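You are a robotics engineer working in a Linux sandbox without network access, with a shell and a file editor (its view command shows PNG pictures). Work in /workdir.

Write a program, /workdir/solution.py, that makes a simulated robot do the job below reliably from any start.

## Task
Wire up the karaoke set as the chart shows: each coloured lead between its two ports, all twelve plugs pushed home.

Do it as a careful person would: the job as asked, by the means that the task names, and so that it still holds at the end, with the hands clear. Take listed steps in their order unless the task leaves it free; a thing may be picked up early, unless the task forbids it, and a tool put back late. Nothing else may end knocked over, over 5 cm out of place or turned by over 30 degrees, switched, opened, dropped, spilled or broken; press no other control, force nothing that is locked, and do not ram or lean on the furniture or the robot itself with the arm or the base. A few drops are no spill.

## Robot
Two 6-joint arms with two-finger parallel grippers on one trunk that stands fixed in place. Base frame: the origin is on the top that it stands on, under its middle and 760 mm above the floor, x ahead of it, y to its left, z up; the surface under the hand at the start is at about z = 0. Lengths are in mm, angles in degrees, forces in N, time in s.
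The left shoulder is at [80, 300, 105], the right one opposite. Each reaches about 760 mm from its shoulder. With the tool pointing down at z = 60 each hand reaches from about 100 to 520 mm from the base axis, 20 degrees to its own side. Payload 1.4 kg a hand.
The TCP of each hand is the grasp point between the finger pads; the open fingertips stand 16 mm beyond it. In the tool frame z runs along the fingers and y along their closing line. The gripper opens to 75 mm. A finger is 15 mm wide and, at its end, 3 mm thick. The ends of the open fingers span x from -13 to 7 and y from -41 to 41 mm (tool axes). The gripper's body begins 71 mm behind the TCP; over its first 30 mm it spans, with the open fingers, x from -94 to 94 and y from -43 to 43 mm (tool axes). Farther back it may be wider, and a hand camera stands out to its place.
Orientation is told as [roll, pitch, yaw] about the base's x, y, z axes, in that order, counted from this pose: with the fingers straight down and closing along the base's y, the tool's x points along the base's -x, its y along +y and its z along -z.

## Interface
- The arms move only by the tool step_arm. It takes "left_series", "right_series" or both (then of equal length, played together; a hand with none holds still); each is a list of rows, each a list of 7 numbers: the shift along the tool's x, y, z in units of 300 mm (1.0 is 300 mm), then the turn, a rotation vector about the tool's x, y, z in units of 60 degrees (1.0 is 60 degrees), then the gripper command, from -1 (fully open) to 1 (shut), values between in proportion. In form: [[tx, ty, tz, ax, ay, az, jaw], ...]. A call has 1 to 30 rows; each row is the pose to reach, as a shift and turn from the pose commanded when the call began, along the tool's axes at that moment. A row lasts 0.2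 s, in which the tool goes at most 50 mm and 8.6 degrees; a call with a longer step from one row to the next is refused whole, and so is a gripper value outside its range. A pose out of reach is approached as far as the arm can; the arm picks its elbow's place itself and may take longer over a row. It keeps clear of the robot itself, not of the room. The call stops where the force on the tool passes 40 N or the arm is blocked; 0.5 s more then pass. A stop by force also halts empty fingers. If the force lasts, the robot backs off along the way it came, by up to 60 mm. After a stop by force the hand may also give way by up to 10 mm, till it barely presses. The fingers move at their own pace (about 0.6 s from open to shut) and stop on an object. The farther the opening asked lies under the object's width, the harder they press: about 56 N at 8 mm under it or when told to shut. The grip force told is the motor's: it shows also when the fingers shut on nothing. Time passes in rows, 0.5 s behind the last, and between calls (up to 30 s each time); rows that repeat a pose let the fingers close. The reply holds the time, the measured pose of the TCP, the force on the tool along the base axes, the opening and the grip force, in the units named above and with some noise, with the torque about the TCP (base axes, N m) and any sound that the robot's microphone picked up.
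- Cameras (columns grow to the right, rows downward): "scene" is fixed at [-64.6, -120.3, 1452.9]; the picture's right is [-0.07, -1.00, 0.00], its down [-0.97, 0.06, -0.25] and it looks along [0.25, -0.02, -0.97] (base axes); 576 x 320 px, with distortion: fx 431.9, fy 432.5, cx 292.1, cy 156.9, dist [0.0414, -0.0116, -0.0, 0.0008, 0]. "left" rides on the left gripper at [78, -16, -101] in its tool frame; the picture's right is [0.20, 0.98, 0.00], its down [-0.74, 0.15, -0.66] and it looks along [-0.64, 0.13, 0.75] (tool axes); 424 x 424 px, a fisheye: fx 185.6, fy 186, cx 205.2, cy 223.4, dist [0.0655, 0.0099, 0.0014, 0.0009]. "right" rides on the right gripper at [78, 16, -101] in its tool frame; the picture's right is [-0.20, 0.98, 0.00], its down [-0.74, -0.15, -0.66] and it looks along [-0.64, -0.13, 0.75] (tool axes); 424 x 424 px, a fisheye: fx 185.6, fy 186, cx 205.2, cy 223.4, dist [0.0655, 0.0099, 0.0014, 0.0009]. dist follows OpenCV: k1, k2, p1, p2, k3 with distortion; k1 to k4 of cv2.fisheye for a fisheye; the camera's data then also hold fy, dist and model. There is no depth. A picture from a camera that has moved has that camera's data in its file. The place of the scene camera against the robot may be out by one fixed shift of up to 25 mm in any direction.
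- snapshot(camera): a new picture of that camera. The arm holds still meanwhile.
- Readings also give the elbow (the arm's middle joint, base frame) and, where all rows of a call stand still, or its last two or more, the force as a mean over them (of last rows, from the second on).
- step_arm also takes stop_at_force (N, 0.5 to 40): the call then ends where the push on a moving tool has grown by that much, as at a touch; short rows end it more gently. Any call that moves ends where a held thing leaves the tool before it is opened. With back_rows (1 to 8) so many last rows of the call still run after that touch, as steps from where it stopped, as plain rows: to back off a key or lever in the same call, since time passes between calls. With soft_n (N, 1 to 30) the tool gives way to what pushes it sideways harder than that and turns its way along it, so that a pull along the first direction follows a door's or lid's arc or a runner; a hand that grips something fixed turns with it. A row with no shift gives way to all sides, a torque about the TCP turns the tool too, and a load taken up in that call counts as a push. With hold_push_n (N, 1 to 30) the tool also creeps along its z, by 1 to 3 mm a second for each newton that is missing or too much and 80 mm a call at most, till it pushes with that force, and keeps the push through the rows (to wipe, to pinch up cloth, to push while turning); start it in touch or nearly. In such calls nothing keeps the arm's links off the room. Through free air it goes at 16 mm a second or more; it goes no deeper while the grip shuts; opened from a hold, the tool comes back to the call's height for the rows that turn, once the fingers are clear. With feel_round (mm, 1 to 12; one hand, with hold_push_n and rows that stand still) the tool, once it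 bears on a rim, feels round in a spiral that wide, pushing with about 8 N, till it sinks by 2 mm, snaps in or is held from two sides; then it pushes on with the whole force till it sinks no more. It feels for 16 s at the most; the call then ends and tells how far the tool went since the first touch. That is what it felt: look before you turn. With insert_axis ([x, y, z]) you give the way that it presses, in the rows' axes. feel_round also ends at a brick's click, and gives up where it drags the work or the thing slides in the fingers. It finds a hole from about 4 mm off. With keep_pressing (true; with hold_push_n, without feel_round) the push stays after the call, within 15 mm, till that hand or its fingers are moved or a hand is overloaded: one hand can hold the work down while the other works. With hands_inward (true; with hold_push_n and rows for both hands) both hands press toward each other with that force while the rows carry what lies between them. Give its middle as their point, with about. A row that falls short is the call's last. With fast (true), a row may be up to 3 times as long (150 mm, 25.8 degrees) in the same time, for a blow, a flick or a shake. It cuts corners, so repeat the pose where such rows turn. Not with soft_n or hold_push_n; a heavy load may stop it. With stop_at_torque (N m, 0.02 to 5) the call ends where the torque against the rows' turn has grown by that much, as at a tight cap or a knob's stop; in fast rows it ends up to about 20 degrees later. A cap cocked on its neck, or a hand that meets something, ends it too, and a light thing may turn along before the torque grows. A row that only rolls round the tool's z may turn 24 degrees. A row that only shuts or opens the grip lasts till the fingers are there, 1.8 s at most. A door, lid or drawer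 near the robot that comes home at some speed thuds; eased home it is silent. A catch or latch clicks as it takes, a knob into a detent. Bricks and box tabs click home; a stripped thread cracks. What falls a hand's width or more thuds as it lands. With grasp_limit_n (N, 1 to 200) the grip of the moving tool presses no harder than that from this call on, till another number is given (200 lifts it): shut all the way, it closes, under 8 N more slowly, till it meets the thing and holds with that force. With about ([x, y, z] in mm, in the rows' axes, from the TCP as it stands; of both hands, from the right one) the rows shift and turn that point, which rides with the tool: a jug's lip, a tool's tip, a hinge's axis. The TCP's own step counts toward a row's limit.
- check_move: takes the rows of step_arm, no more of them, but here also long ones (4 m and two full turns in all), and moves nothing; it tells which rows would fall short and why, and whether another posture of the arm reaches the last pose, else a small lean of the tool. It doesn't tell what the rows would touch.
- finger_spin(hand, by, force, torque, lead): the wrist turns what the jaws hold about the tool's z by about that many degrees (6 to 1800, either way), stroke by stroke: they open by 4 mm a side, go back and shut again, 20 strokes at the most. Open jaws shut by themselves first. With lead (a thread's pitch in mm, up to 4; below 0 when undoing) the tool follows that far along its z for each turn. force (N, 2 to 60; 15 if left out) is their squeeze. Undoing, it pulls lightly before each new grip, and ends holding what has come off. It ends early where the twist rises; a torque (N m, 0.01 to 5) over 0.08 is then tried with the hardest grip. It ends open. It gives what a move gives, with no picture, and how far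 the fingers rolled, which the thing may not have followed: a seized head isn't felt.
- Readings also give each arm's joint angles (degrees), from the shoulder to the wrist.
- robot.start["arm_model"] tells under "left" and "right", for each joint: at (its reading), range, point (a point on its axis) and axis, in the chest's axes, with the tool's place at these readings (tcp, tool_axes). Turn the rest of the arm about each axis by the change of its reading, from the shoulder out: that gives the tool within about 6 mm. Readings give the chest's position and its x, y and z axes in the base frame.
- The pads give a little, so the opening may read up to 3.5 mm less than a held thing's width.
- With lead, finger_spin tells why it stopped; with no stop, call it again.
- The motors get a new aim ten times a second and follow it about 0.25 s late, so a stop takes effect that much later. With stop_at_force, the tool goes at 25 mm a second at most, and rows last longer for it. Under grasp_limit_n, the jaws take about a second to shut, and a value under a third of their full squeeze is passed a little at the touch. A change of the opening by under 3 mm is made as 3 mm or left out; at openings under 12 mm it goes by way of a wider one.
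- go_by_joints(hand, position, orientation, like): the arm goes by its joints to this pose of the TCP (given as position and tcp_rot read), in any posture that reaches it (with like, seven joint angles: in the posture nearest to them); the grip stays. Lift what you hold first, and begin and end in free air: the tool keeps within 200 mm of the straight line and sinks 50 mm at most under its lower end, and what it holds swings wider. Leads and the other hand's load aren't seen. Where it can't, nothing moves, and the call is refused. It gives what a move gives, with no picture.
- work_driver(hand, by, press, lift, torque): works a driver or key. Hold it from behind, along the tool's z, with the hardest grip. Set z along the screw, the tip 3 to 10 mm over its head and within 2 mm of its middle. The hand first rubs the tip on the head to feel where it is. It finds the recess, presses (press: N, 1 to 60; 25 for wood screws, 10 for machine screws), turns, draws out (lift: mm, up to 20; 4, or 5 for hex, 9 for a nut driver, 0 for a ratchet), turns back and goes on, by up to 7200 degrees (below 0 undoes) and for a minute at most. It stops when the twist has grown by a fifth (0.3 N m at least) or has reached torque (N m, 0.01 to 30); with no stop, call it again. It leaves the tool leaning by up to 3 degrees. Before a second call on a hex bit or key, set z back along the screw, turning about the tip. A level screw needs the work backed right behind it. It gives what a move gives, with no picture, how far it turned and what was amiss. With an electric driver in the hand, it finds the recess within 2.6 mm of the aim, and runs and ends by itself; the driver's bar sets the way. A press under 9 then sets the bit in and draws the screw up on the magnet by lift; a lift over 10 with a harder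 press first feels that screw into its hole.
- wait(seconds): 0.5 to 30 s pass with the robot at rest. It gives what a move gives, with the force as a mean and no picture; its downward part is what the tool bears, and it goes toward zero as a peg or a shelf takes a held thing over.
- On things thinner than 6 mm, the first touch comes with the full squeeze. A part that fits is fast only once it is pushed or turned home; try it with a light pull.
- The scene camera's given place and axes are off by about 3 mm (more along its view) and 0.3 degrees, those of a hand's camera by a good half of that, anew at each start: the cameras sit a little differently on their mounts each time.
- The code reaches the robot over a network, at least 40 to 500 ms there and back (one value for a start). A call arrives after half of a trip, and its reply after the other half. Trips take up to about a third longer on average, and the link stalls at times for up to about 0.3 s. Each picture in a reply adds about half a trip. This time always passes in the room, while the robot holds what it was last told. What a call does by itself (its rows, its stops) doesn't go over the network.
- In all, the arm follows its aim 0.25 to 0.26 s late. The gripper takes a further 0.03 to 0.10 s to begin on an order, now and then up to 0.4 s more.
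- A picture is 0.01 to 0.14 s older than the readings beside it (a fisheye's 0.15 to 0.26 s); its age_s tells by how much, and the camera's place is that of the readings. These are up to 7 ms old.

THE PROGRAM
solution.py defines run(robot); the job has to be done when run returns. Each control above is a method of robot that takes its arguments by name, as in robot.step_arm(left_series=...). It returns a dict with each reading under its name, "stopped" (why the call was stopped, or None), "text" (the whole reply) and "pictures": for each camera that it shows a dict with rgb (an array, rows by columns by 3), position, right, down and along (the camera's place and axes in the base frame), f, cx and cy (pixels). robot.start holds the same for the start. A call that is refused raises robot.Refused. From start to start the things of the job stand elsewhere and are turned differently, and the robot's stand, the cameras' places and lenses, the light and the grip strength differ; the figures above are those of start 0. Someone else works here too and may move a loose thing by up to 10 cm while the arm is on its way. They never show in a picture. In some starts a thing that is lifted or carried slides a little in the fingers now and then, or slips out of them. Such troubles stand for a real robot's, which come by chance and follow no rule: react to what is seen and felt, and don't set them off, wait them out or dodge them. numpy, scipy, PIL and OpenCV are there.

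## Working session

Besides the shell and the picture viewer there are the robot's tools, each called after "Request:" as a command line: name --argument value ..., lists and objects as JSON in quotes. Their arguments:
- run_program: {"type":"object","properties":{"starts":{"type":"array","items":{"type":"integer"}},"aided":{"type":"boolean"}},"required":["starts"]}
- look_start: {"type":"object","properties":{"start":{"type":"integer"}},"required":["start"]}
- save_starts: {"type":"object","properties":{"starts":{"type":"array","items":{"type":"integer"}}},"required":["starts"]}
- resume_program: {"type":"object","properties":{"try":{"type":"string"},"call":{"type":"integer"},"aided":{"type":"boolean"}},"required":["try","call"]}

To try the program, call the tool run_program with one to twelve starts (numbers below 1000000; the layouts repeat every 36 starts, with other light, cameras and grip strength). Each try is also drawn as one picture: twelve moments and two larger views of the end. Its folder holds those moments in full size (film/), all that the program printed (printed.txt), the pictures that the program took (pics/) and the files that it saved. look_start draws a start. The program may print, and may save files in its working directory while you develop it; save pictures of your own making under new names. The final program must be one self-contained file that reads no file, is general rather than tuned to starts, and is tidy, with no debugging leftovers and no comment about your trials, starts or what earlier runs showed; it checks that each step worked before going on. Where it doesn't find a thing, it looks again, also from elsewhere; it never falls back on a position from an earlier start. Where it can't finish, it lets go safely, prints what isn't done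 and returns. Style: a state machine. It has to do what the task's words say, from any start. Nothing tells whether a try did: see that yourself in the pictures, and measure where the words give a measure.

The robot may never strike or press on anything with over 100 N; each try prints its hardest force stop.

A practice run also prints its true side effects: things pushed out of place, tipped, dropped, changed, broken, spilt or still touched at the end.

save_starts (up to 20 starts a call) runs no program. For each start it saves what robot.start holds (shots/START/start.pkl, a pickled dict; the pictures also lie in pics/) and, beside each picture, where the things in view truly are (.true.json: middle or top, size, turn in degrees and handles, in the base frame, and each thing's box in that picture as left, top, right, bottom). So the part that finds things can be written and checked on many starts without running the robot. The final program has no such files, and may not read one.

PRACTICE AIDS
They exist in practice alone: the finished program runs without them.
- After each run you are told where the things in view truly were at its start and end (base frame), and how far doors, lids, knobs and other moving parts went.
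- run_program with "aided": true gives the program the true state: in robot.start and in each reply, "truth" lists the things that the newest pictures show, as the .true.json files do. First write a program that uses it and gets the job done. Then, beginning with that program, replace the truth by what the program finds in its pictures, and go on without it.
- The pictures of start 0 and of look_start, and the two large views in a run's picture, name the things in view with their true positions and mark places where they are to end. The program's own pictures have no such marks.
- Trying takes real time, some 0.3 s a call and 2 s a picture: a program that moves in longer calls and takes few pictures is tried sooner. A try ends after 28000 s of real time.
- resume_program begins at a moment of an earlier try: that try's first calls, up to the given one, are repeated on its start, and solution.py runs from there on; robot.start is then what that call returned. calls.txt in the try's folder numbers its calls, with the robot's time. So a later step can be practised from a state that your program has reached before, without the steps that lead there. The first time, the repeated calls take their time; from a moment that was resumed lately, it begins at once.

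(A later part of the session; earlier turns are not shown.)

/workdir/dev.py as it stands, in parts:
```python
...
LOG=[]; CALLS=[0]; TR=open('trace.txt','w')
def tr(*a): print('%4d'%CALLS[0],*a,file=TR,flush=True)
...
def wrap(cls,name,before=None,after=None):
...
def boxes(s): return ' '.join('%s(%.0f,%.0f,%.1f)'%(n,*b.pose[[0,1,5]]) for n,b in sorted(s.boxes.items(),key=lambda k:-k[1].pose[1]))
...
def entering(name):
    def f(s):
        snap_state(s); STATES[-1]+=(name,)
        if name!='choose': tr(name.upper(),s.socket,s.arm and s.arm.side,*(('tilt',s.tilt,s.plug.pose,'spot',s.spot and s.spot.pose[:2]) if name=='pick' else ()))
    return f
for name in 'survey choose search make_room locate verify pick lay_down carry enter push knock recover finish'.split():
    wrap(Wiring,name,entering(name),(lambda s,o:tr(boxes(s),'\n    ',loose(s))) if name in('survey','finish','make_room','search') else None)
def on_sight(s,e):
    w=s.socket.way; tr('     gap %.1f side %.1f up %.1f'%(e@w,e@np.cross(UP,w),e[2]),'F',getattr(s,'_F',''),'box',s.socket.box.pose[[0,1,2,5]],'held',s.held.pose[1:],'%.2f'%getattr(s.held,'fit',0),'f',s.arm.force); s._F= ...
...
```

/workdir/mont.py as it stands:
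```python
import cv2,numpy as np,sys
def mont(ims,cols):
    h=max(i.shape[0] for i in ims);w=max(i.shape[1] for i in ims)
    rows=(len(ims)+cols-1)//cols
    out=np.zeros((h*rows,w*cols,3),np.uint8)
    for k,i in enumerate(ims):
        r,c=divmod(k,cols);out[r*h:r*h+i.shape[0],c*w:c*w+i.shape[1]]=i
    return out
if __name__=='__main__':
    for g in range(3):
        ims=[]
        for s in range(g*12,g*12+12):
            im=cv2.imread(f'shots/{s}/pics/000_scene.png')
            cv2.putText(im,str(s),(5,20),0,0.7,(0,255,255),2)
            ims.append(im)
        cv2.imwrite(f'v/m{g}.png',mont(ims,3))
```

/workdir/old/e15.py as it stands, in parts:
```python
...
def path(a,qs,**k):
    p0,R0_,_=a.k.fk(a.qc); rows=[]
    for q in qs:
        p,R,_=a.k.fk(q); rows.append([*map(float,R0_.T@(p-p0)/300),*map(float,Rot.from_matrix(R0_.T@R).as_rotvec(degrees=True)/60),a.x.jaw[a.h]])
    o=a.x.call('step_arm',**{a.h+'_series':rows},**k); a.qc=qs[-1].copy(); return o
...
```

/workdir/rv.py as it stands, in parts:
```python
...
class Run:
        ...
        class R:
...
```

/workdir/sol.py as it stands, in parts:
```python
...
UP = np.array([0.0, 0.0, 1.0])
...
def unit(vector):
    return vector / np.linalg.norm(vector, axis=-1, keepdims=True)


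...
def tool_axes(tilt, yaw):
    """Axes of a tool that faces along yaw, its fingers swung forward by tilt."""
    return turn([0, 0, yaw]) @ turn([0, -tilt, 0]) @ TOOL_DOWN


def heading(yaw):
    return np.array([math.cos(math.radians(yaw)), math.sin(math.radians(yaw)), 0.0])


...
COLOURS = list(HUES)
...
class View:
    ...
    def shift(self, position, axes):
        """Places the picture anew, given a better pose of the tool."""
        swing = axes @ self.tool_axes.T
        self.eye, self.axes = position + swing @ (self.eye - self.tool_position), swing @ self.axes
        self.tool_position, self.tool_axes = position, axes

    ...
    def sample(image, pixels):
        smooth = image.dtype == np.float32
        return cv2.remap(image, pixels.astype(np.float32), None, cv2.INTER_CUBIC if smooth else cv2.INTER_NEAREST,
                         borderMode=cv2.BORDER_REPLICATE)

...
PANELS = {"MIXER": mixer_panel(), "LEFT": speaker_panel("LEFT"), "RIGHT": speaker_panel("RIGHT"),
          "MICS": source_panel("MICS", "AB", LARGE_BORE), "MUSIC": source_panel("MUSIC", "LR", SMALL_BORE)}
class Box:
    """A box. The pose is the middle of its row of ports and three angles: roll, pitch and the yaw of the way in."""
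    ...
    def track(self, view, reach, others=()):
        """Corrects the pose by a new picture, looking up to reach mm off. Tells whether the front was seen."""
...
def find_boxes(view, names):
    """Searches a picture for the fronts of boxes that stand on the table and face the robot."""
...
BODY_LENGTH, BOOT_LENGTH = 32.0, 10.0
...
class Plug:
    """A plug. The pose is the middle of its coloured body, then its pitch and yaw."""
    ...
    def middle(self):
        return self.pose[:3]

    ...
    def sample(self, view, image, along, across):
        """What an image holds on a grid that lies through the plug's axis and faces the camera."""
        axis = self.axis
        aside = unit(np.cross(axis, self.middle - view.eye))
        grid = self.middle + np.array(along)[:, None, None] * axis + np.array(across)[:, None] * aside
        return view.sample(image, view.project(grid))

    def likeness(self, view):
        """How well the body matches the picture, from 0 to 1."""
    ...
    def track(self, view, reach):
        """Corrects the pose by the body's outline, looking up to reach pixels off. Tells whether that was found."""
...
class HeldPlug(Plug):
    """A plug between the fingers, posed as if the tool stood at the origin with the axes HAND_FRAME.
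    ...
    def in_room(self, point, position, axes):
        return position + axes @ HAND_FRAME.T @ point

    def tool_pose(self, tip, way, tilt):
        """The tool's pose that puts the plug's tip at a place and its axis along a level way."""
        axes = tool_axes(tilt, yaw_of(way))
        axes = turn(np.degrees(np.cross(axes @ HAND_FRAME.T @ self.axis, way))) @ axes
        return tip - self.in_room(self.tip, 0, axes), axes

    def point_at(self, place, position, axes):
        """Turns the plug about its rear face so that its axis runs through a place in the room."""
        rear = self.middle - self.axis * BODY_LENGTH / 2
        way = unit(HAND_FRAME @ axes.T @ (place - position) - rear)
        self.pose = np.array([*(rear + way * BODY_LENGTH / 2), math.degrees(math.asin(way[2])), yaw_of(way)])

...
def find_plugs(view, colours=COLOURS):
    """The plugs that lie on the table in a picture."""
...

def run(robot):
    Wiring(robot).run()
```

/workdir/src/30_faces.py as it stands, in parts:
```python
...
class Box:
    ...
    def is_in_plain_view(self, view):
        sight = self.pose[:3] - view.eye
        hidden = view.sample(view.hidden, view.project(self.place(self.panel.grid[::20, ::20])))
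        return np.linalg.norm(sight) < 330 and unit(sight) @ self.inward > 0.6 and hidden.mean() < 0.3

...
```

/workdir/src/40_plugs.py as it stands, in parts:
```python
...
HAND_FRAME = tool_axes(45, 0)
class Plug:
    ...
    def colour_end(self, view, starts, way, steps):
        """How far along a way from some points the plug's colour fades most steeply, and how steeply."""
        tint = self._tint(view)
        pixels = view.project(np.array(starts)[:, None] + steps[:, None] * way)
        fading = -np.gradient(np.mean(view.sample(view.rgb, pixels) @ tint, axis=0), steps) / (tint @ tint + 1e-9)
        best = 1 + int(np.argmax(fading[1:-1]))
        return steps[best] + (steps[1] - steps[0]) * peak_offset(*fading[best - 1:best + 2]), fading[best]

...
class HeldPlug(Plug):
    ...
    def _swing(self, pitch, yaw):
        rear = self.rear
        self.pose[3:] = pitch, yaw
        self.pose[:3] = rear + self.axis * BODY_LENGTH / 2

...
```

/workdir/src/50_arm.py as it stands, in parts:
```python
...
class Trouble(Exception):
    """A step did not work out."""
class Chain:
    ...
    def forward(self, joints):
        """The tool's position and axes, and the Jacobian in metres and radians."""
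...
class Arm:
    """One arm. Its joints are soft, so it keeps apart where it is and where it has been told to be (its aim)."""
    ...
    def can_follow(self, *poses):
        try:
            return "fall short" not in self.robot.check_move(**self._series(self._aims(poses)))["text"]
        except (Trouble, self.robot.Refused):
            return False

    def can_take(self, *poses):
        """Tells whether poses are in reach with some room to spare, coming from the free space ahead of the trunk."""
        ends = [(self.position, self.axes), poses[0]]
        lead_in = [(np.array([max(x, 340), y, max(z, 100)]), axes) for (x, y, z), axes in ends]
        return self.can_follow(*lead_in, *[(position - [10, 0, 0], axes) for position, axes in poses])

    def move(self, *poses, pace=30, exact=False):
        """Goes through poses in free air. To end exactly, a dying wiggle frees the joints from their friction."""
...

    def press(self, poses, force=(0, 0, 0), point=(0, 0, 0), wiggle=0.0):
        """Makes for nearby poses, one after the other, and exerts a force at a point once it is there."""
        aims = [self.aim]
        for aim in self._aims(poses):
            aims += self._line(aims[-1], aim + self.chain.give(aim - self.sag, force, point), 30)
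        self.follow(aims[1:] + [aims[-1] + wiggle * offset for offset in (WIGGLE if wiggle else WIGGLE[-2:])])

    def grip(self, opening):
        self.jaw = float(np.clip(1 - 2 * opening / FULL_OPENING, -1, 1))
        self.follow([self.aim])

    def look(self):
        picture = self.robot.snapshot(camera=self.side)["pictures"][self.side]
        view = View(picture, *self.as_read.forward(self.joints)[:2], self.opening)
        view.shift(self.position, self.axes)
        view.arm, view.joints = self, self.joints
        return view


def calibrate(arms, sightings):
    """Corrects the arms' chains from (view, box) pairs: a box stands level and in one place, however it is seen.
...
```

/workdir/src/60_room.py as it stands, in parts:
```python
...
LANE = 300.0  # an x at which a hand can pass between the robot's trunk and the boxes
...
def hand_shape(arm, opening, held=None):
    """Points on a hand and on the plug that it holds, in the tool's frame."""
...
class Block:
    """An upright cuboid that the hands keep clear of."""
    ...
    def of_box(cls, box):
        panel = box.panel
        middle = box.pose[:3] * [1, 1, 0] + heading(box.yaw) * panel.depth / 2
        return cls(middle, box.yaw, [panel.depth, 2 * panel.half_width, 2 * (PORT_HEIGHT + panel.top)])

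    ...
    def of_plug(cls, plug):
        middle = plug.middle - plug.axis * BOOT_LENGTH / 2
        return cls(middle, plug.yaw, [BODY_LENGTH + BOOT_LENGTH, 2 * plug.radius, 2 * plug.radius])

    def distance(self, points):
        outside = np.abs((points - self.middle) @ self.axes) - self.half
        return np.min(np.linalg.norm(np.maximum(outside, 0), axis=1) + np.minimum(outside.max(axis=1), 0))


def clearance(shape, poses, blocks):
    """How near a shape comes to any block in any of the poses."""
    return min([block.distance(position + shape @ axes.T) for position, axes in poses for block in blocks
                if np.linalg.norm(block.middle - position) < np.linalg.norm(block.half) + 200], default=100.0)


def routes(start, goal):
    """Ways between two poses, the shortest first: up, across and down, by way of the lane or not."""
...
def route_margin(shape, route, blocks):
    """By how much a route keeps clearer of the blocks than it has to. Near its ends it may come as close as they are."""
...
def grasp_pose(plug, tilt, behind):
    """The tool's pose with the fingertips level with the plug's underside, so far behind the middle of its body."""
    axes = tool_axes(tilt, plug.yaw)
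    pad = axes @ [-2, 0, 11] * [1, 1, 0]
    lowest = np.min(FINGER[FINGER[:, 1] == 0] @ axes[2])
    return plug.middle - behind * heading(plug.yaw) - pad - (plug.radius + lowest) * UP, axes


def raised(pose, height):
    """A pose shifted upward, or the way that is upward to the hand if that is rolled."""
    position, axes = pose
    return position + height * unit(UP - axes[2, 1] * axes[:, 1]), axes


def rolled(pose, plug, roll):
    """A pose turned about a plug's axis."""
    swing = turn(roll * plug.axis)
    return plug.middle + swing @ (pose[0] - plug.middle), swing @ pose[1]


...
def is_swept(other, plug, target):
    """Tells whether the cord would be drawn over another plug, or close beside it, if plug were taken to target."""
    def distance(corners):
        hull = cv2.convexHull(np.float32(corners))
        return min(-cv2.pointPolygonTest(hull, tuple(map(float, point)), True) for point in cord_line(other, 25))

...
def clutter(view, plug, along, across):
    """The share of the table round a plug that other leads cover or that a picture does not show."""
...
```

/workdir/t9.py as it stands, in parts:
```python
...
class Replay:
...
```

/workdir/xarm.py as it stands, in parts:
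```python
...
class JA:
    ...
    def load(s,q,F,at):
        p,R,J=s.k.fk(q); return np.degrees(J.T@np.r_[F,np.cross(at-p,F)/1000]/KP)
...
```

View /workdir/runs/032_start0/film.png

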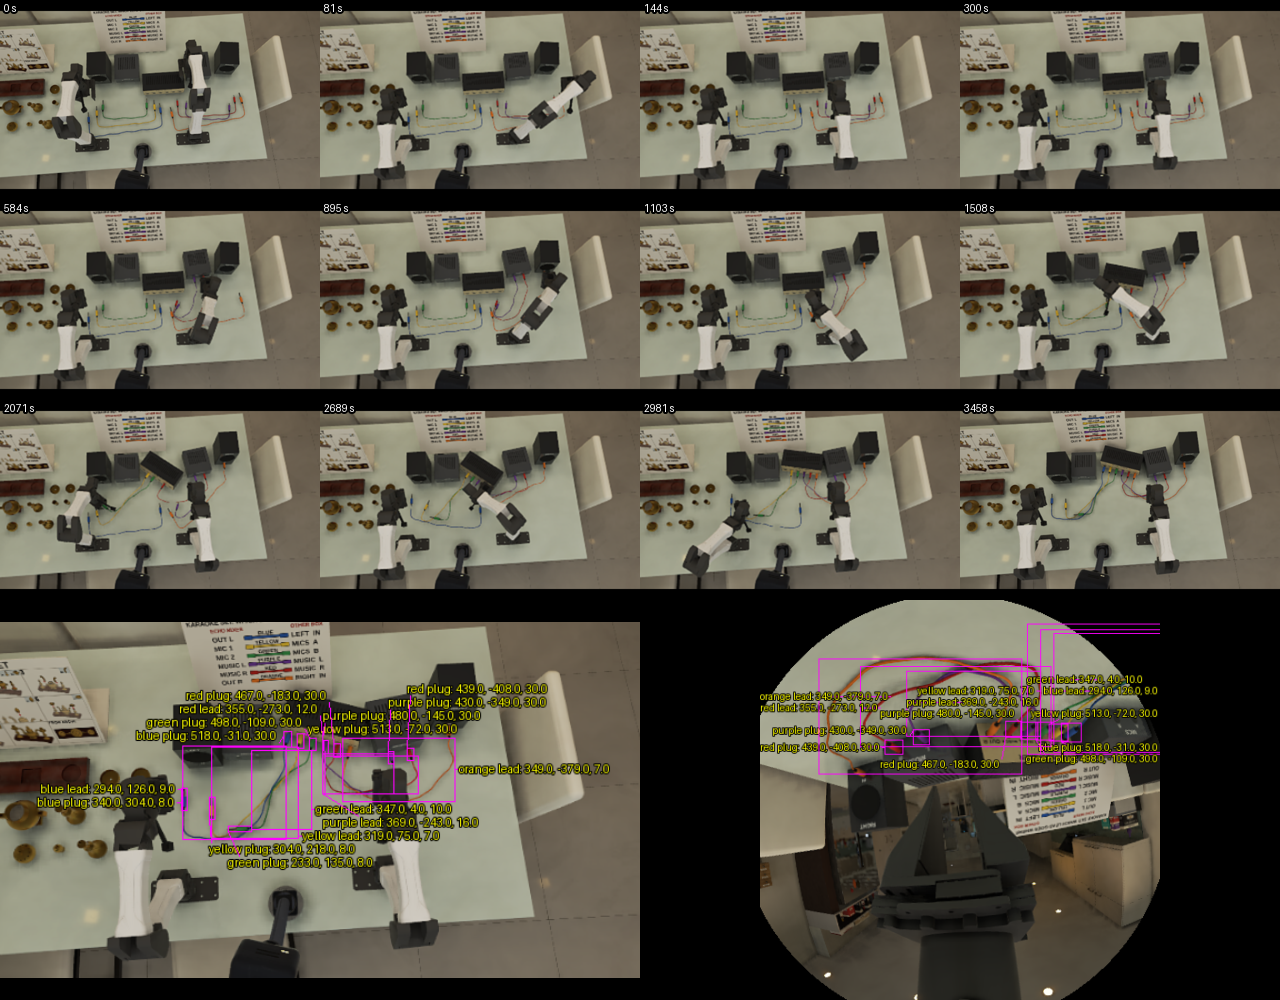

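```bash
cd /workdir && cat > src/70_job.py <<'EOF'
# ---------------------------------------------------------------- the job

# Each lead's port on the mixer, then its other box and its port there.
CHART = {"blue": ("OUT L", "LEFT", "IN"), "yellow": ("MIC 1", "MICS", "A"), "green": ("MIC 2", "MICS", "B"),
         "purple": ("MUSIC L", "MUSIC", "L"), "red": ("MUSIC R", "MUSIC", "R"), "orange": ("OUT R", "RIGHT", "IN")}
PLUGGING_TILTS = (46, 42, 39)  # how far the hand leans back over the cord
PLUGGING_ROLLS = (0, 14, -14, 28, -28)  # how far it leans aside, to keep clear of the next box
SHIFTING_TILTS = (0, 20, -15, -30, 46)
PLUGGING_GRASP = 8.0  # how far behind the middle of its body a plug is held to be plugged in
TWIST = 15.0  # how far a plug is turned to and fro while it is pushed
OPEN = 25.0  # an opening that passes over a plug's body
HOVER, STANDOFF = 45.0, 14.0
SEARCH = [(0, 0), (0, 0), (0, 0), (0, 1.4), (0, -1.4), (1.3, 0.5), (-1.3, 0.5), (0, 2.8), (0, 4.2), (0, -2.8), (0, 5.6),
          (1.8, 2.2), (-1.8, 2.2), (-1.8, -1.5), (1.8, -1.5), (0, -4.2)]
HOME_GAP = 4.0  # the widest gap that a picture may show at a plug that is home
MOST_TURNS = 10


class Socket:
    """A port and how far its plug has got. The gap is that between panel and plug, None while the port is empty."""

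    def __init__(self, colour, box, label):
        self.colour, self.box, self.label = colour, box, label
        self.gap, self.home, self.checked = None, False, False
        self.turns = self.troubles = self.shifts = 0

    def __str__(self):
        return f"the {self.colour} plug for {self.box.name} {self.label}"

    @property
    def port(self):
        return self.box.port(self.label)

    @property
    def way(self):
        return heading(self.box.yaw)

    @property
    def left(self):
        return heading(self.box.yaw + 90)

    def plug_at(self, gap):
        return Plug(self.colour, [*(self.port - (gap + BODY_LENGTH / 2) * self.way), 0, self.box.yaw])

    def measure(self, view):
        """Reads the gap off a picture that the box was tracked in. Tells whether the picture settles it."""
        trials = [self.plug_at(gap) for gap in np.arange(0, self.plug_at(0).pin + 1, 2)]
        plug = max(trials, key=lambda trial: trial.likeness(view))
        if trials[0].sample(view, view.hidden, [-30, -16, 0, 16], [0]).any():
            return False
        if plug.likeness(view) < 0.25:
            self.gap, self.home = None, False
            return True
        ridge = [plug.middle + plug.radius * UP + aside * self.left for aside in (-1.5, 0, 1.5)]
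        front, sharpness = plug.colour_end(view, ridge, self.way, np.arange(6, 26, 0.25))
        if sharpness < 0.08:
            return False
        gap = (self.port - plug.middle) @ self.way - front
        self.home &= gap < HOME_GAP
        self.gap = 0.0 if self.home else max(gap, 0.0)
        return True


class Wiring:
    """The state machine. Each state is a method that returns the next one."""

    def __init__(self, robot):
        self.robot, self.arms = robot, [Arm(robot, "left"), Arm(robot, "right")]
        self.boxes, self.sockets, self.loose = {}, [], []
        self.surveys = self.searches = 0
        self.arm = self.socket = self.plug = self.held = None  # what is in work
        self.in_the_way, self.spot = False, None  # whether the plug has to lie elsewhere first, and where
        self.tilt = self.roll = 0

    def run(self):
        state = self.survey
        while state:
            try:
                state = state()
            except (Trouble, self.robot.Refused) as trouble:
                print(f"While at '{state.__name__}': {trouble}")
                state = {self.recover: self.finish, self.finish: None}.get(state, self.recover)

    # ---- states that look and decide

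    def survey(self):
        """Looks along the row with both hands, finds the boxes and the plugs and calibrates the arms."""
        self.surveys += 1
        views, sightings = [], []

        def look_from(arm, y):
            yaw = (0, 15, -15)[self.surveys % 3 - 1]
            for x, z, tilt in ((290, 200, 44), (280, 140, 18))[:1 if y < 0 else 2]:
                arm.move((np.array([x, y * arm.outward, z]), tool_axes(tilt, yaw)))
                views.append(arm.look())
                sightings.extend((views[-1], box) for box in find_boxes(views[-1], list(PANELS)))

        for arm in self.arms:
            arm.move(self.parking(arm))
            arm.grip(OPEN)
        for arm in self.arms:
            for y in (300, 130, -20):
                look_from(arm, y)
            arm.move(self.parking(arm))
        middles = [box.pose[1] for _, box in sightings if box.name == "MIXER"]
        for arm, y in product(self.arms, (450, 600)):
            if not middles or y < np.median(middles) * arm.outward + 500:
                look_from(arm, y)
        missing = set(PANELS) - {box.name for _, box in sightings}
        if missing:
            print("Not found:", ", ".join(sorted(missing)))
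            return self.survey if self.surveys < 3 else self.finish
        self.boxes = calibrate(self.arms, sightings)
        self.sockets = [Socket(colour, self.boxes[name], label) for colour, (on_mixer, other, on_other) in CHART.items()
                        for name, label in (("MIXER", on_mixer), (other, on_other))]
        for view in views:
            view.shift(*view.arm.chain.forward(view.joints)[:2])
            self.note_plugs(view)
        return self.choose

    def choose(self):
        """Picks the next plug: one whose cord will not bury another that is still loose."""
        self.spot = None
        waiting = [socket for socket in self.sockets if not socket.home and socket.turns < MOST_TURNS]
        started = [socket for socket in waiting if socket.gap is not None]
        pairs = {socket: plug for socket, plug in self.pairs().items() if socket in waiting}
        if started:
            return self.take_on(started[0], None, self.verify)
        if len(pairs) < len(waiting) and self.searches < 2:
            return self.search
        if not pairs:
            unchecked = [socket for socket in self.sockets if socket.home and not socket.checked]
            return self.take_on(unchecked[0], None, self.verify) if unchecked else self.finish
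        for socket in pairs:
            if socket.turns < 2 and not self.stances_at(socket):
                return self.take_on(socket, None, self.make_room)
        buried = {socket: [other for other in pairs if other is not socket and other.shifts < 2
                           and is_swept(pairs[other], plug, socket.plug_at(0))] for socket, plug in pairs.items()}
        socket = min(pairs, key=lambda socket: (socket.troubles, len(buried[socket]), socket.box.name == "MIXER",
                                                 np.linalg.norm(socket.port - pairs[socket].middle)))
        self.in_the_way = bool(buried[socket])
        socket = (buried[socket] or [socket])[0]
        return self.take_on(socket, pairs[socket], self.locate)

    def search(self):
        """Looks over the table in front of the row until every loose plug is known."""
        self.searches += 1
        low, high = self.boxes["RIGHT"].pose[1] - 120, self.boxes["LEFT"].pose[1] + 120
        for y in np.linspace(low, high, 7 + self.searches):
            if len(self.loose) < sum(socket.gap is None for socket in self.sockets):
                self.use(self.arms[int(y < 0)])
                self.look_down_on(np.array([260 + 30 * self.searches, y, 0]))
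        return self.choose

    def make_room(self):
        """Turns a box that stands half behind its neighbour, by pushing one end of its front, until the hand fits."""
        arm, socket, box = self.arm, self.socket, self.socket.box
        self.look_at_port()
        if self.stances_at(socket):
            return self.choose
        blocker = min((other for other in self.boxes.values() if other is not box),
                      key=lambda other: Block.of_box(other).distance(socket.plug_at(30).middle[None]))
        side = math.copysign(1, (blocker.pose[:3] - box.pose[:3]) @ socket.left)
        first_yaw, force = box.yaw, 4.0
        arm.grip(0)

        def touch(beyond):
            place = box.place([side * (box.panel.half_width - 20), 12]) + beyond * heading(box.yaw - 20 * side)
            axes = tool_axes(52, side * max(side * box.yaw, 5))
            return place - axes @ [-1, 0, 18], axes

        self.travel(raised(touch(-20), 15))
        self.track_box(arm.look())
        arm.move(touch(-4), exact=True)
        for _ in range(20):
            if not self.track_box(arm.look(), pushed=True):
                break
            if side * (box.yaw - first_yaw) > 21 or self.stances_at(socket, margin=9):
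                break
            position, axes = touch(4)
            arm.press([(position, axes)], force * heading(box.yaw - 20 * side), position + axes @ [-1, 0, 18], wiggle=0.5)
            if np.linalg.norm(position - arm.position) > 2.5:
                force = min(force + 1.5, 16)
        arm.move(raised(touch(-25), 10))
        self.look_at_port()
        return self.choose

    def locate(self):
        """Finds the plug anew from above and settles how to hold it: to plug it in, or first to lay it elsewhere."""
        view = self.look_down_on(self.plug.middle)
        seen = [plug for plug in self.loose if plug.colour == self.plug.colour and plug.seen_from is view.eye
                and np.linalg.norm(plug.middle - self.plug.middle) < 40]
        if not seen:
            self.socket.troubles += 1
            return self.choose
        self.plug, self.searches = seen[0], 0
        for self.tilt, self.roll in [] if self.in_the_way else self.stances_at(self.socket).items():
            if self.can_grasp(self.plug, self.tilt, PLUGGING_GRASP):
                return self.pick
        self.socket.shifts += 1
        self.spot, self.tilt = self.plan_shift(view)
        return self.pick

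    def verify(self):
        """Looks at a port from above to see how far its plug is in, and at the plugs beside it."""
        socket = self.socket
        socket.checked = True
        for aside in (0, 35, -35):
            view = self.look_at_port(aside)
            if socket.measure(view):
                break
        for other in self.sockets:
            if other.home and not other.checked and other.box is socket.box and np.linalg.norm(other.port - socket.port) < 70:
                other.checked = other.measure(view)
        if socket.gap is None:
            raise Trouble(f"{socket} is not in its port")
        return self.choose if socket.home or socket.turns >= MOST_TURNS else self.regrip

    # ---- states that handle a plug

    def pick(self):
        arm, plug = self.arm, self.plug

        def pose(height):
            return raised(grasp_pose(plug, self.tilt, 0 if self.spot else PLUGGING_GRASP), height)

        self.travel(pose(HOVER), exact=True)
        if not plug.track(arm.look(), 6):
            raise Trouble(f"{self.socket} is no longer where it was")
        arm.move(pose(15), exact=True)
        plug.track(arm.look(), 3)
        self.touch_down(pose(0))
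        self.loose.remove(plug)
        self.take_hold(plug)
        arm.move(pose(12))
        if self.spot:
            return self.lay_down
        if not self.held.track(arm.look(), 6):
            raise Trouble(f"{self.socket} does not show between the fingers")
        return self.carry

    def lay_down(self):
        """Lays the held plug on the table, at the spot chosen for it or else where it came from."""
        spot = self.spot or self.plug
        pose = grasp_pose(spot, self.tilt, 0 if self.spot else PLUGGING_GRASP)
        self.travel(raised(pose, HOVER))
        self.check_hold()
        self.arm.move(raised(pose, 8), exact=True)
        self.touch_down(pose)
        self.let_go()
        self.loose.append(spot)
        return self.choose

    def carry(self):
        """Brings the plug before its port, making sure on the way that the box still stands there."""
        (x, y, _), axes = self.plugging_pose(STANDOFF + 45)
        self.find_box([(np.array([max(x, LANE - 5), y + aside, 130]), axes) for aside in (0, 50, -50)])
        self.check_hold()
        self.travel(raised(self.plugging_pose(STANDOFF), 20))
        self.sight()
        return self.enter

    def enter(self):
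        """Lines the pin up with the port by sight, then feels for the hole."""
        arm, socket = self.arm, self.socket
        for gap in (7, 3, 3, 3):
            arm.move(self.plugging_pose(gap), exact=True)
            miss = self.sight()
            if gap < 7 and np.linalg.norm(np.cross(miss, socket.way)) < 0.8:
                break
        gap = self.press(0, 0)
        for step, (aside, up) in enumerate(SEARCH):
            gap = self.press(gap, min(1 + step, 3.5), aside, up)
            if gap < -2.5:
                for force in (3.5, 5, 6.5):
                    if gap > -5.5:
                        gap = self.press(gap, force, aside, up)
            if gap < -5.5:
                return self.push
        raise Trouble(f"{socket} did not find its hole")

    def regrip(self):
        """Takes hold again of a plug that is only part of the way in."""
        arm, socket = self.arm, self.socket
        socket.turns += 1
        self.tilt, self.roll = next(iter(self.stances_at(socket).items()), (PLUGGING_TILTS[0], 0))

        def pose(height):
            plug = socket.plug_at(socket.gap)
            return raised(rolled(grasp_pose(plug, self.tilt, PLUGGING_GRASP), plug, self.roll), height)

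        self.travel(pose(32), exact=True)
        for height in (16, 1):
            self.track_box(arm.look())
            arm.move(pose(height), exact=True)
        self.take_hold(socket.plug_at(socket.gap))
        self.sight()
        return self.push

    def push(self):
        """Pushes the plug home while twisting it to and fro, which takes less force than would slide the box."""
        arm, socket, held = self.arm, self.socket, self.held
        held.point_at(socket.port, arm.position, arm.axes)
        socket.gap = (socket.port - self.tip()) @ socket.way + held.pin
        force, stalls, snaps, first_place = 6.0, 0, arm.snaps, socket.port
        for _ in range(30):
            before, place = socket.gap, socket.port
            socket.gap = self.twist(before - held.pin - 1, force) + held.pin
            stalls = stalls + 1 if before - socket.gap < 0.4 else 0
            socket.home = arm.snaps > snaps or (stalls > 2 and socket.gap < 1)
            if socket.home or force > 20 or socket.gap < -HOME_GAP or np.linalg.norm(socket.port - first_place) > 15:
                break
            if (socket.port - place) @ socket.way > 2:
                force = max(force - 2.5, 5)
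            elif stalls or (before - socket.gap < 2 and force < 9):
                force += 1.5
        socket.gap = max(socket.gap, 0)
        self.let_go()
        return self.verify

    def recover(self):
        """Frees the hand after a step that failed, laying down what it holds."""
        arm, socket = self.arm, self.socket
        if socket is None:
            return self.survey if self.surveys < 3 else self.finish
        socket.troubles += 1
        if self.held and socket.gap is None and arm.opening > self.held.radius:
            try:
                if np.linalg.norm(self.tip() - socket.port) < STANDOFF:
                    depth = (self.tip() - socket.port) @ socket.way
                    arm.move((arm.position - (depth + STANDOFF) * socket.way, arm.axes))
                return self.lay_down()
            except Trouble as trouble:
                print(f"While laying a plug down: {trouble}")
        self.let_go()
        return self.choose

    def finish(self):
        for socket in self.sockets:
            if not socket.home:
                print(f"Not done: {socket} is {'not plugged in' if socket.gap is None else 'not pushed home'}.")
        if not self.sockets:
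            print("Not done: no lead is plugged in.")
        if self.arm:
            self.let_go()
            self.travel(self.parking(self.arm))

    # ---- what is where

    def note_plugs(self, view):
        """Brings the list of loose plugs up to date with a picture."""
        found = find_plugs(view)
        loose = []
        for colour in COLOURS:
            seated = [socket.plug_at(socket.gap).middle - view.eye for socket in self.sockets
                      if socket.colour == colour and socket.gap is not None]
            new = [plug for plug in found if plug.colour == colour and all(
                np.linalg.norm(np.cross(unit(plug.middle - view.eye), sight)) > 15 for sight in seated)]
            old = [plug for plug in self.loose if plug.colour == colour and not self.is_gone(plug, view)
                   and all(np.linalg.norm(plug.middle - other.middle) > 20 for other in new)]
            old.sort(key=lambda plug: -np.linalg.norm(plug.middle - view.eye))
            loose += (new + old)[:2 - len(seated)]
        self.loose = loose

    @staticmethod
    def is_gone(plug, view):
        near = np.linalg.norm(plug.middle - view.eye) < 300
        return near and not plug.sample(view, view.hidden, [-30, 0, 30], [0]).any() and not np.any(
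            plug.sample(view, view.colour, [-8, 0, 8], [-6, 0, 6]) == plug.label)

    def note_box(self, box, view, least_shift=0.0):
        """Looks for a box in a picture, at its old place first, and notes where it stands. Tells whether it shows."""
        seen = Box(box.name, box.pose, box.yaw)
        if not seen.track(view, 8, self.others(box)):
            seen = next(iter(find_boxes(view, [box.name])), None)
        if seen is None or np.linalg.norm(seen.pose[:2] - box.pose[:2]) > 130:
            return False
        if np.linalg.norm(seen.pose[:2] - box.pose[:2]) >= least_shift:
            vars(box).update(vars(seen))
        return True

    def track_box(self, view, pushed=False):
        """Follows the box in work from close by. Tells whether it shows."""
        box = self.socket.box
        if pushed:
            box.covariance = box.covariance + np.diag([25, 4, 1, 0, 0, 0.5])
        return box.track(view, 4, self.others(box)) or box.track(view, 16, self.others(box))

    def others(self, box):
        return [other for other in self.boxes.values() if other is not box]

    def pairs(self):
        """The loose plug for each empty socket, matched from left to right."""
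        pairs = {}
        for colour in COLOURS:
            plugs = sorted((plug for plug in self.loose if plug.colour == colour), key=lambda plug: plug.middle[1])
            empty = sorted((socket for socket in self.sockets if socket.colour == colour and socket.gap is None),
                           key=lambda socket: socket.port[1])
            if len(plugs) < len(empty):
                empty = [min(empty, key=lambda socket: np.linalg.norm(socket.port - plug.middle)) for plug in plugs]
            pairs.update(zip(empty, plugs))
        return pairs

    def blocks(self, socket):
        """What a hand has to keep clear of while it works for a socket."""
        return [Block.of_box(box) for box in self.boxes.values()] + [
            Block.of_plug(other.plug_at(other.gap)) for other in self.sockets if other.gap is not None and other is not socket]

    # ---- planning

    def take_on(self, socket, plug, state):
        self.socket, self.plug = socket, plug
        socket.turns += 1
        self.use(self.arm_for(socket, plug))
        return state

    def arm_for(self, socket, plug=None):
        y = socket.port[1] + (plug.middle[1] if plug else 0)
        return self.arms[int(y < 0)]

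    def room_at(self, socket, tilt, roll):
        """How near the hand comes to anything while it plugs a socket."""
        def poses(gaps, twists):
            return [rolled(grasp_pose(plug, tilt, PLUGGING_GRASP), plug, roll + twist)
                    for plug, twist in product(map(socket.plug_at, gaps), twists)]

        arm, plug, blocks = self.arm_for(socket), socket.plug_at(0), self.blocks(socket) + [TABLE]
        return min(clearance(hand_shape(arm, OPEN), poses([0, plug.pin + STANDOFF], [0]), blocks),
                   clearance(hand_shape(arm, 2 * plug.radius), poses([0, plug.pin - 5], [-TWIST, TWIST]), blocks))

    def stances_at(self, socket, margin=None):
        """For each tilt at which the hand fits before a port, the least roll that this takes."""
        stances = {}
        for roll, tilt in product(PLUGGING_ROLLS, PLUGGING_TILTS):
            if tilt not in stances and self.room_at(socket, tilt, roll) > (margin or (4 if socket.turns < 3 else -1)):
                stances[tilt] = roll
        return stances

    def can_grasp(self, plug, tilt, behind):
        pose = grasp_pose(plug, tilt, behind)
        poses = [raised(pose, height) for height in (HOVER, HOVER / 2, 0)]
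        return clearance(hand_shape(self.arm, OPEN), poses, self.blocks(self.socket)) > 4 and self.arm.can_take(*poses)

    def plan_shift(self, view):
        """A bare spot for the plug, clear of the other cords' way, from which it can be plugged in, and a tilt to carry it at."""
        plug, socket, blocks = self.plug, self.socket, self.blocks(self.socket)
        others = {other: loose for other, loose in self.pairs().items() if other is not socket}
        mate = next(other for other in self.sockets if other.colour == socket.colour and other is not socket)
        far_end = others[mate].middle if mate in others else mate.port
        leash = max(np.linalg.norm(far_end - end) for end in (plug.middle, socket.port)) + 30

        def cost(spot):
            buried = sum(is_swept(spot, loose, other.plug_at(0)) + is_swept(loose, plug, spot) for other, loose in others.items())
            return (np.linalg.norm(spot.middle - plug.middle) + 0.5 * np.linalg.norm(spot.middle - socket.port)
                    + 200 * buried + 2500 * clutter(view, spot, (-40, 40), 24))

        spots = [Plug(plug.colour, [x, plug.middle[1] + dy, plug.radius, 0, 0])
                 for x, dy in product(range(250, 391, 20), range(-180, 181, 12))]
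        spots = [spot for spot in spots if np.linalg.norm(spot.middle - far_end) < leash
                 and min(block.distance(np.array([spot.middle, spot.tip])) for block in blocks) > 16]
        tilts = [tilt for tilt in SHIFTING_TILTS if self.can_grasp(plug, tilt, 0)]
        for spot in sorted(spots, key=cost)[:60] if tilts else []:
            sprung_back = Plug(plug.colour, [*spot.middle, 0, 0.6 * plug.yaw])
            if all(self.can_grasp(lying, PLUGGING_TILTS[0], PLUGGING_GRASP + 8) for lying in (spot, sprung_back)):
                for tilt in tilts:
                    if self.can_grasp(spot, tilt, 0):
                        return spot, tilt
        raise Trouble(f"no way to lay {socket} elsewhere")

    def plugging_pose(self, gap, aside=0.0, up=0.0, twist=0.0):
        """The tool's pose that holds the pin's tip so far before the port."""
        socket = self.socket
        return self.held.tool_pose(socket.port - gap * socket.way + aside * socket.left + up * UP, socket.way, self.roll + twist)

    @staticmethod
    def parking(arm):
        return np.array([290, 300 * arm.outward, 200]), tool_axes(44, 0)

    # ---- moving and sensing

    def use(self, arm):
        if self.arm not in (None, arm):
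            self.travel(self.parking(self.arm))
        self.arm = arm

    def travel(self, goal, exact=False):
        """Takes the working hand to a pose by the shortest route that keeps clear of the boxes and the trunk."""
        arm, blocks = self.arm, self.blocks(self.socket)
        shape = hand_shape(arm, arm.opening, self.held)
        ways = routes((arm.position, arm.axes), goal)
        for allowed in (0, -4):
            for way in ways:
                if route_margin(shape, way, blocks) >= allowed and arm.can_follow(*way[1:]):
                    return arm.move(*way[1:], exact=exact)
        raise Trouble(f"no clear way for the {arm.side} hand to {np.round(goal[0])}")

    def look_down_on(self, place):
        self.travel((np.array([np.clip(place[0] - 5, 270, 330), place[1], 135]), tool_axes(10, 0)))
        view = self.arm.look()
        for box in self.boxes.values():
            if box.is_in_plain_view(view):
                self.note_box(box, view, least_shift=10)
        self.note_plugs(view)
        return view

    def look_at_port(self, aside=0):
        socket = self.socket
        self.arm.grip(OPEN)
        x, y, _ = socket.port - 60 * socket.way + aside * socket.left
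        return self.find_box([(np.array([max(x, 285), y + further, 115]), tool_axes(25, socket.box.yaw))
                              for further in (0, 60, -60)])

    def find_box(self, viewpoints):
        """Looks from one pose after another until the box in work shows. Returns that picture."""
        for pose in viewpoints:
            self.travel(pose)
            view = self.arm.look()
            if self.note_box(self.socket.box, view):
                return view
        raise Trouble(f"{self.socket.box.name} is not in sight")

    def touch_down(self, pose):
        """Lowers the hand until the fingertips rest on the table."""
        for depth in (1.5, 3.5, 5.5, 7.5):
            position, axes = raised(pose, -depth)
            self.arm.press([(position, axes)], wiggle=0.6, pace=8)
            if self.arm.position[2] - position[2] > 1:
                break

    def take_hold(self, plug):
        self.arm.grip(0)
        self.held = HeldPlug(plug, self.arm.position, self.arm.axes)
        for socket in self.sockets:
            socket.checked = False
        self.check_hold()

    def let_go(self):
        arm = self.arm
        if self.held:
            arm.press([(arm.position, arm.axes)])
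        arm.grip(OPEN)
        self.held = None
        if arm.position[2] < 60:
            arm.move(raised((arm.position, arm.axes), 62 - arm.position[2]))

    def check_hold(self):
        if abs(self.arm.opening - (2 * self.held.radius - 1.3)) > 1.8:
            raise Trouble(f"the fingers do not hold {self.socket} by its body")

    def tip(self):
        return self.held.in_room(self.held.tip, self.arm.position, self.arm.axes)

    def sight(self, pushed=False):
        """Takes a picture of the port and the held plug. Returns the way from the pin's tip to the port."""
        self.check_hold()
        view = self.arm.look()
        self.track_box(view, pushed)
        self.held.track(view, 4)
        return self.socket.port - self.tip()

    def press(self, gap, force, aside=0.0, up=0.0):
        """Presses the pin toward the panel, its tip being so far from it. Returns how far from it the tip ends."""
        way = self.socket.way
        self.arm.press([self.plugging_pose(gap, aside, up)], force * way, self.tip(), wiggle=1.0, pace=8)
        return self.sight(pushed=force > 3) @ way

    def twist(self, gap, force):
        """Like press, but turns the plug to and fro meanwhile."""
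        way = self.socket.way
        self.arm.press([self.plugging_pose(gap, twist=TWIST * swing) for swing in (0, 1, -1, 1, -1, 1, -1, 0)],
                       force * way, self.tip())
        return self.sight(pushed=True) @ way


def run(robot):
    Wiring(robot).run()
EOF
python3 - <<'EOF'
import re
p='src/50_arm.py'; s=open(p).read()
s=s.replace("def press(self, poses, force=(0, 0, 0), point=(0, 0, 0), wiggle=0.0):","def press(self, poses, force=(0, 0, 0), point=(0, 0, 0), wiggle=0.0, pace=30):").replace("force, point), 30)","force, point), pace)")
open(p,'w').write(s)
p='src/60_room.py'; s=open(p).read()
s=s.replace('''def clearance(shape, poses, blocks):''','''TABLE = Block(np.zeros(3), 0, [3000, 3000, 10])  # with the cords that lie on it


def clearance(shape, poses, blocks):''')
open(p,'w').write(s)
p='dev.py'; s=open(p).read()
s=s.replace("enter push knock recover","enter regrip push recover")
s=s.replace("'tilt',s.tilt,s.plug.pose","'tilt',s.tilt,s.roll,s.plug.pose")
a=s.index("def on_sight"); b=s.index("def run(robot)")
s=s[:a]+'''def force(s): return np.array([o for n,_,o in LOG if 'left_position' in o][-1][s.arm.side+'_wrist_force'])
def on_sight(s,e,*a,**k):
    w=s.socket.way; tr('     gap %.1f side %.1f up %.1f'%(e@w,e@np.cross(UP,w),e[2]),getattr(s,'_F',''),'box',s.socket.box.pose[[0,1,2,5]],'' if s._tb else 'NOBOX','held',s.held.pose[1:],'' if OKS['h'] else 'NOHELD','f',force(s).round()); s._F=''
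OKS={}
wrap(Wiring,'sight',None,on_sight)
wrap(Wiring,'track_box',None,lambda s,o,*a,**k:setattr(s,'_tb',o))
wrap(HeldPlug,'track',None,lambda s,o,*a:OKS.update(h=o))
wrap(Wiring,'press',lambda s,*a:setattr(s,'_F','P%s'%np.array(a[1:])))
wrap(Wiring,'twist',lambda s,*a:setattr(s,'_F','T%.1f'%a[1]))
wrap(Wiring,'touch_down',None,lambda s,o,p:tr('     down',s.arm.position-p[0],'f',force(s)))
wrap(Plug,'colour_end',None,lambda s,o,v,st,way,steps:OKS.update(e=(s.middle+o[0]*way,o[1])))
wrap(Socket,'measure',lambda s,v:OKS.update(e=(s.port-99*s.way,0)),lambda s,o,v:tr('     measure',s.label,o,s.gap and round(s.gap,1),'seen %.1f sharp %.2f'%((s.port-OKS['e'][0])@s.way,OKS['e'][1]),s.home,s.box.pose[[0,1,5]]))
wrap(Wiring,'note_box',lambda s,b,*a,**k:setattr(s,'_bp',b.pose),lambda s,o,b,v,least_shift=0:(not o or np.linalg.norm(b.pose-s._bp)>5) and tr('     note',b.name,o,s._bp[[0,1,2,5]],b.pose))
'''+s[b:]
open('dev.py','w').write(s)
EOF
./build.sh dev.py; cat > t11.py <<'EOF'
from t9 import *
import sol,glob,os
out={}
for d in sorted(glob.glob('runs/030_*')):
    run=os.path.basename(d); r=Replay(run); arms=[Arm(r,'left'),Arm(r,'right')]
    V=list(r.views(arms)); B=calibrate(arms,[(v,b) for v in V for b in find_boxes(v,list(PANELS))])
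    out[int(run.split('start')[1])]={n:b.pose for n,b in B.items()}; print(run,{n:b.pose[[0,1,5]].round().tolist() for n,b in B.items()},flush=True)
pickle.dump(out,open('boxes.pkl','wb'))
EOF
head -5 t3.py; time python3 t11.py
```

```text
from dv import *
import sys
def drawplug(im,v,p,S,col=(0,0,255)):
    a,o,t=p._outline(v,p.pose)
    for uv in v.project(p.middle+a[:,None]*p.axis+o): cv2.circle(im,tuple(np.int32(((uv+.5)*S-.5)*16)),10,col,-1,cv2.LINE_AA,4)
030_start1 {'MICS': [407.0, 80.0, -1.0], 'MIXER': [359.0, -145.0, 0.0], 'LEFT': [442.0, 235.0, -0.0], 'RIGHT': [454.0, -533.0, -7.0], 'MUSIC': [498.0, -326.0, 5.0]}
030_start10 {'MICS': [418.0, 79.0, -4.0], 'MIXER': [350.0, -149.0, 1.0], 'LEFT': [440.0, 234.0, -0.0], 'RIGHT': [447.0, -523.0, -2.0], 'MUSIC': [486.0, -300.0, -1.0]}
030_start16 {'MIXER': [356.0, 149.0, 0.0], 'LEFT': [434.0, 533.0, -0.0], 'MICS': [370.0, 374.0, 3.0], 'RIGHT': [455.0, -228.0, -7.0], 'MUSIC': [443.0, -77.0, 5.0]}
030_start22 {'MICS': [413.0, 79.0, 1.0], 'MIXER': [356.0, -152.0, -0.0], 'LEFT': [439.0, 232.0, -1.0], 'MUSIC': [506.0, -286.0, -11.0]}
030_start26 {'MICS': [439.0, 73.0, -0.0], 'MIXER': [360.0, -152.0, 0.0], 'MUSIC': [506.0, -327.0, 12.0]}
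030_start27 {'MICS': [427.0, 84.0, -7.0], 'MIXER': [360.0, -153.0, -1.0], 'LEFT': [445.0, 224.0, -1.0], 'RIGHT': [448.0, -524.0, -1.0], 'MUSIC': [502.0, -343.0, 11.0]}
030_start29 {'MICS': [418.0, 78.0, 0.0], 'LEFT': [438.0, 234.0, -1.0], 'MIXER': [349.0, -108.0, -1.0], 'MUSIC': [522.0, -274.0, -12.0]}
030_start3 {'MICS': [408.0, 76.0, 0.0], 'MIXER': [361.0, -150.0, 0.0], 'LEFT': [439.0, 234.0, -0.0], 'RIGHT': [431.0, -519.0, 0.0], 'MUSIC': [504.0, -321.0, 3.0]}
030_start30 {'MICS': [355.0, 73.0, -1.0], 'MIXER': [362.0, -152.0, 0.0], 'LEFT': [440.0, 233.0, -0.0], 'RIGHT': [445.0, -533.0, -1.0], 'MUSIC': [536.0, -299.0, 5.0]}
030_start7 {'LEFT': [448.0, 532.0, -2.0], 'MICS': [445.0, 373.0, -1.0], 'MIXER': [350.0, 154.0, -1.0], 'RIGHT': [448.0, -235.0, -4.0], 'MUSIC': [506.0, -10.0, 13.0]}
real	4m39.157s
user	4m24.969s
sys	0m3.561s
```

```bash
cd /workdir && cat > t12.py <<'EOF'
from rv import *
import time
B=pickle.load(open('boxes.pkl','rb')); R=Run('032'); j=R.state(110)
B[0]={n:b.pose for n,b in j.boxes.items()}
for s,P in sorted(B.items()):
    j.boxes={n:Box(n,P.get(n,B[0][n]),P.get(n,B[0][n])[5]) for n in PANELS}
    j.sockets=[Socket(c,j.boxes[n],l) for c,(m,o,p) in CHART.items() for n,l in (('MIXER',m),(o,p))]
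    t=time.time(); out=[]
    for seated in (None,0.):
        for k in j.sockets: k.gap=seated
        out.append([j.stances_at(k) for k in j.sockets])
    print(s,'%.1fs'%(time.time()-t),*['%s %s:%s%s'%(k.box.name,k.label,a,'' if a==b else b) for k,a,b in zip(j.sockets,*out) if a.get(46)!=0 or b.get(46)!=0])
print([(k.label,round(j.room_at(k,46,0),1)) for k in j.sockets])
# tool_pose check
p=Plug('blue',[300,-200,7.5,0,17]); pos,ax=grasp_pose(p,46,8); h=HeldPlug(p,pos,ax); h._swing(-2,1)
for roll in (0,28):
    q,a=h.tool_pose(np.array([400,10,30.]),heading(10),roll); print(h.in_room(h.tip,q,a),(a@HAND_FRAME.T@h.axis-heading(10))*100,q,a[:,1]*100)
    k=Plug('blue',[*(np.array([400,10,30.])-46*heading(10)),0,10]); q,a=rolled(grasp_pose(k,46,8),k,roll); print(q,a[:,1]*100,HeldPlug(k,q,a).pose)
EOF
python3 t12.py
```

```text
0 0.5s
1 0.6s MUSIC L:{46: 28, 42: 28}
3 0.6s MUSIC L:{}
7 0.6s MUSIC L:{}
10 0.7s MUSIC L:{} MUSIC R:{46: 14, 42: 14, 39: 14}
16 0.6s
22 0.7s MUSIC L:{} MUSIC R:{}
26 0.6s MUSIC L:{}
27 0.5s MUSIC L:{46: 14, 42: 14, 39: 14}
29 0.8s MICS B:{42: -28} MUSIC L:{} MUSIC R:{46: 28, 42: 28, 39: 28}
30 0.6s MUSIC L:{} MUSIC R:{46: 14, 42: 14, 39: 14}
[('OUT L', np.float64(11.3)), ('IN', np.float64(8.3)), ('MIC 1', np.float64(11.3)), ('A', np.float64(15.0)), ('MIC 2', np.float64(11.3)), ('B', np.float64(15.0)), ('MUSIC L', np.float64(11.8)), ('L', np.float64(-27.9)), ('MUSIC R', np.float64(11.8)), ('R', np.float64(-0.9)), ('OUT R', np.float64(13.2)), ('IN', np.float64(8.3))]
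[400.  10.  30.] [0. 0. 0.] [337.5  -1.   38.2] [-15.6  98.8   0.1]
[337.7  -1.   38.3] [-17.4  98.5   0. ] [17.2  0.  -8.6 -1.   0. ]
[400.  10.  30.] [-0. -0.  0.] [338.2  -4.8  37.3] [-13.6  87.2  47. ]
[338.3  -4.8  37.3] [-15.3  87.   46.9] [17.2  0.  -8.6 -1.   0. ]
```

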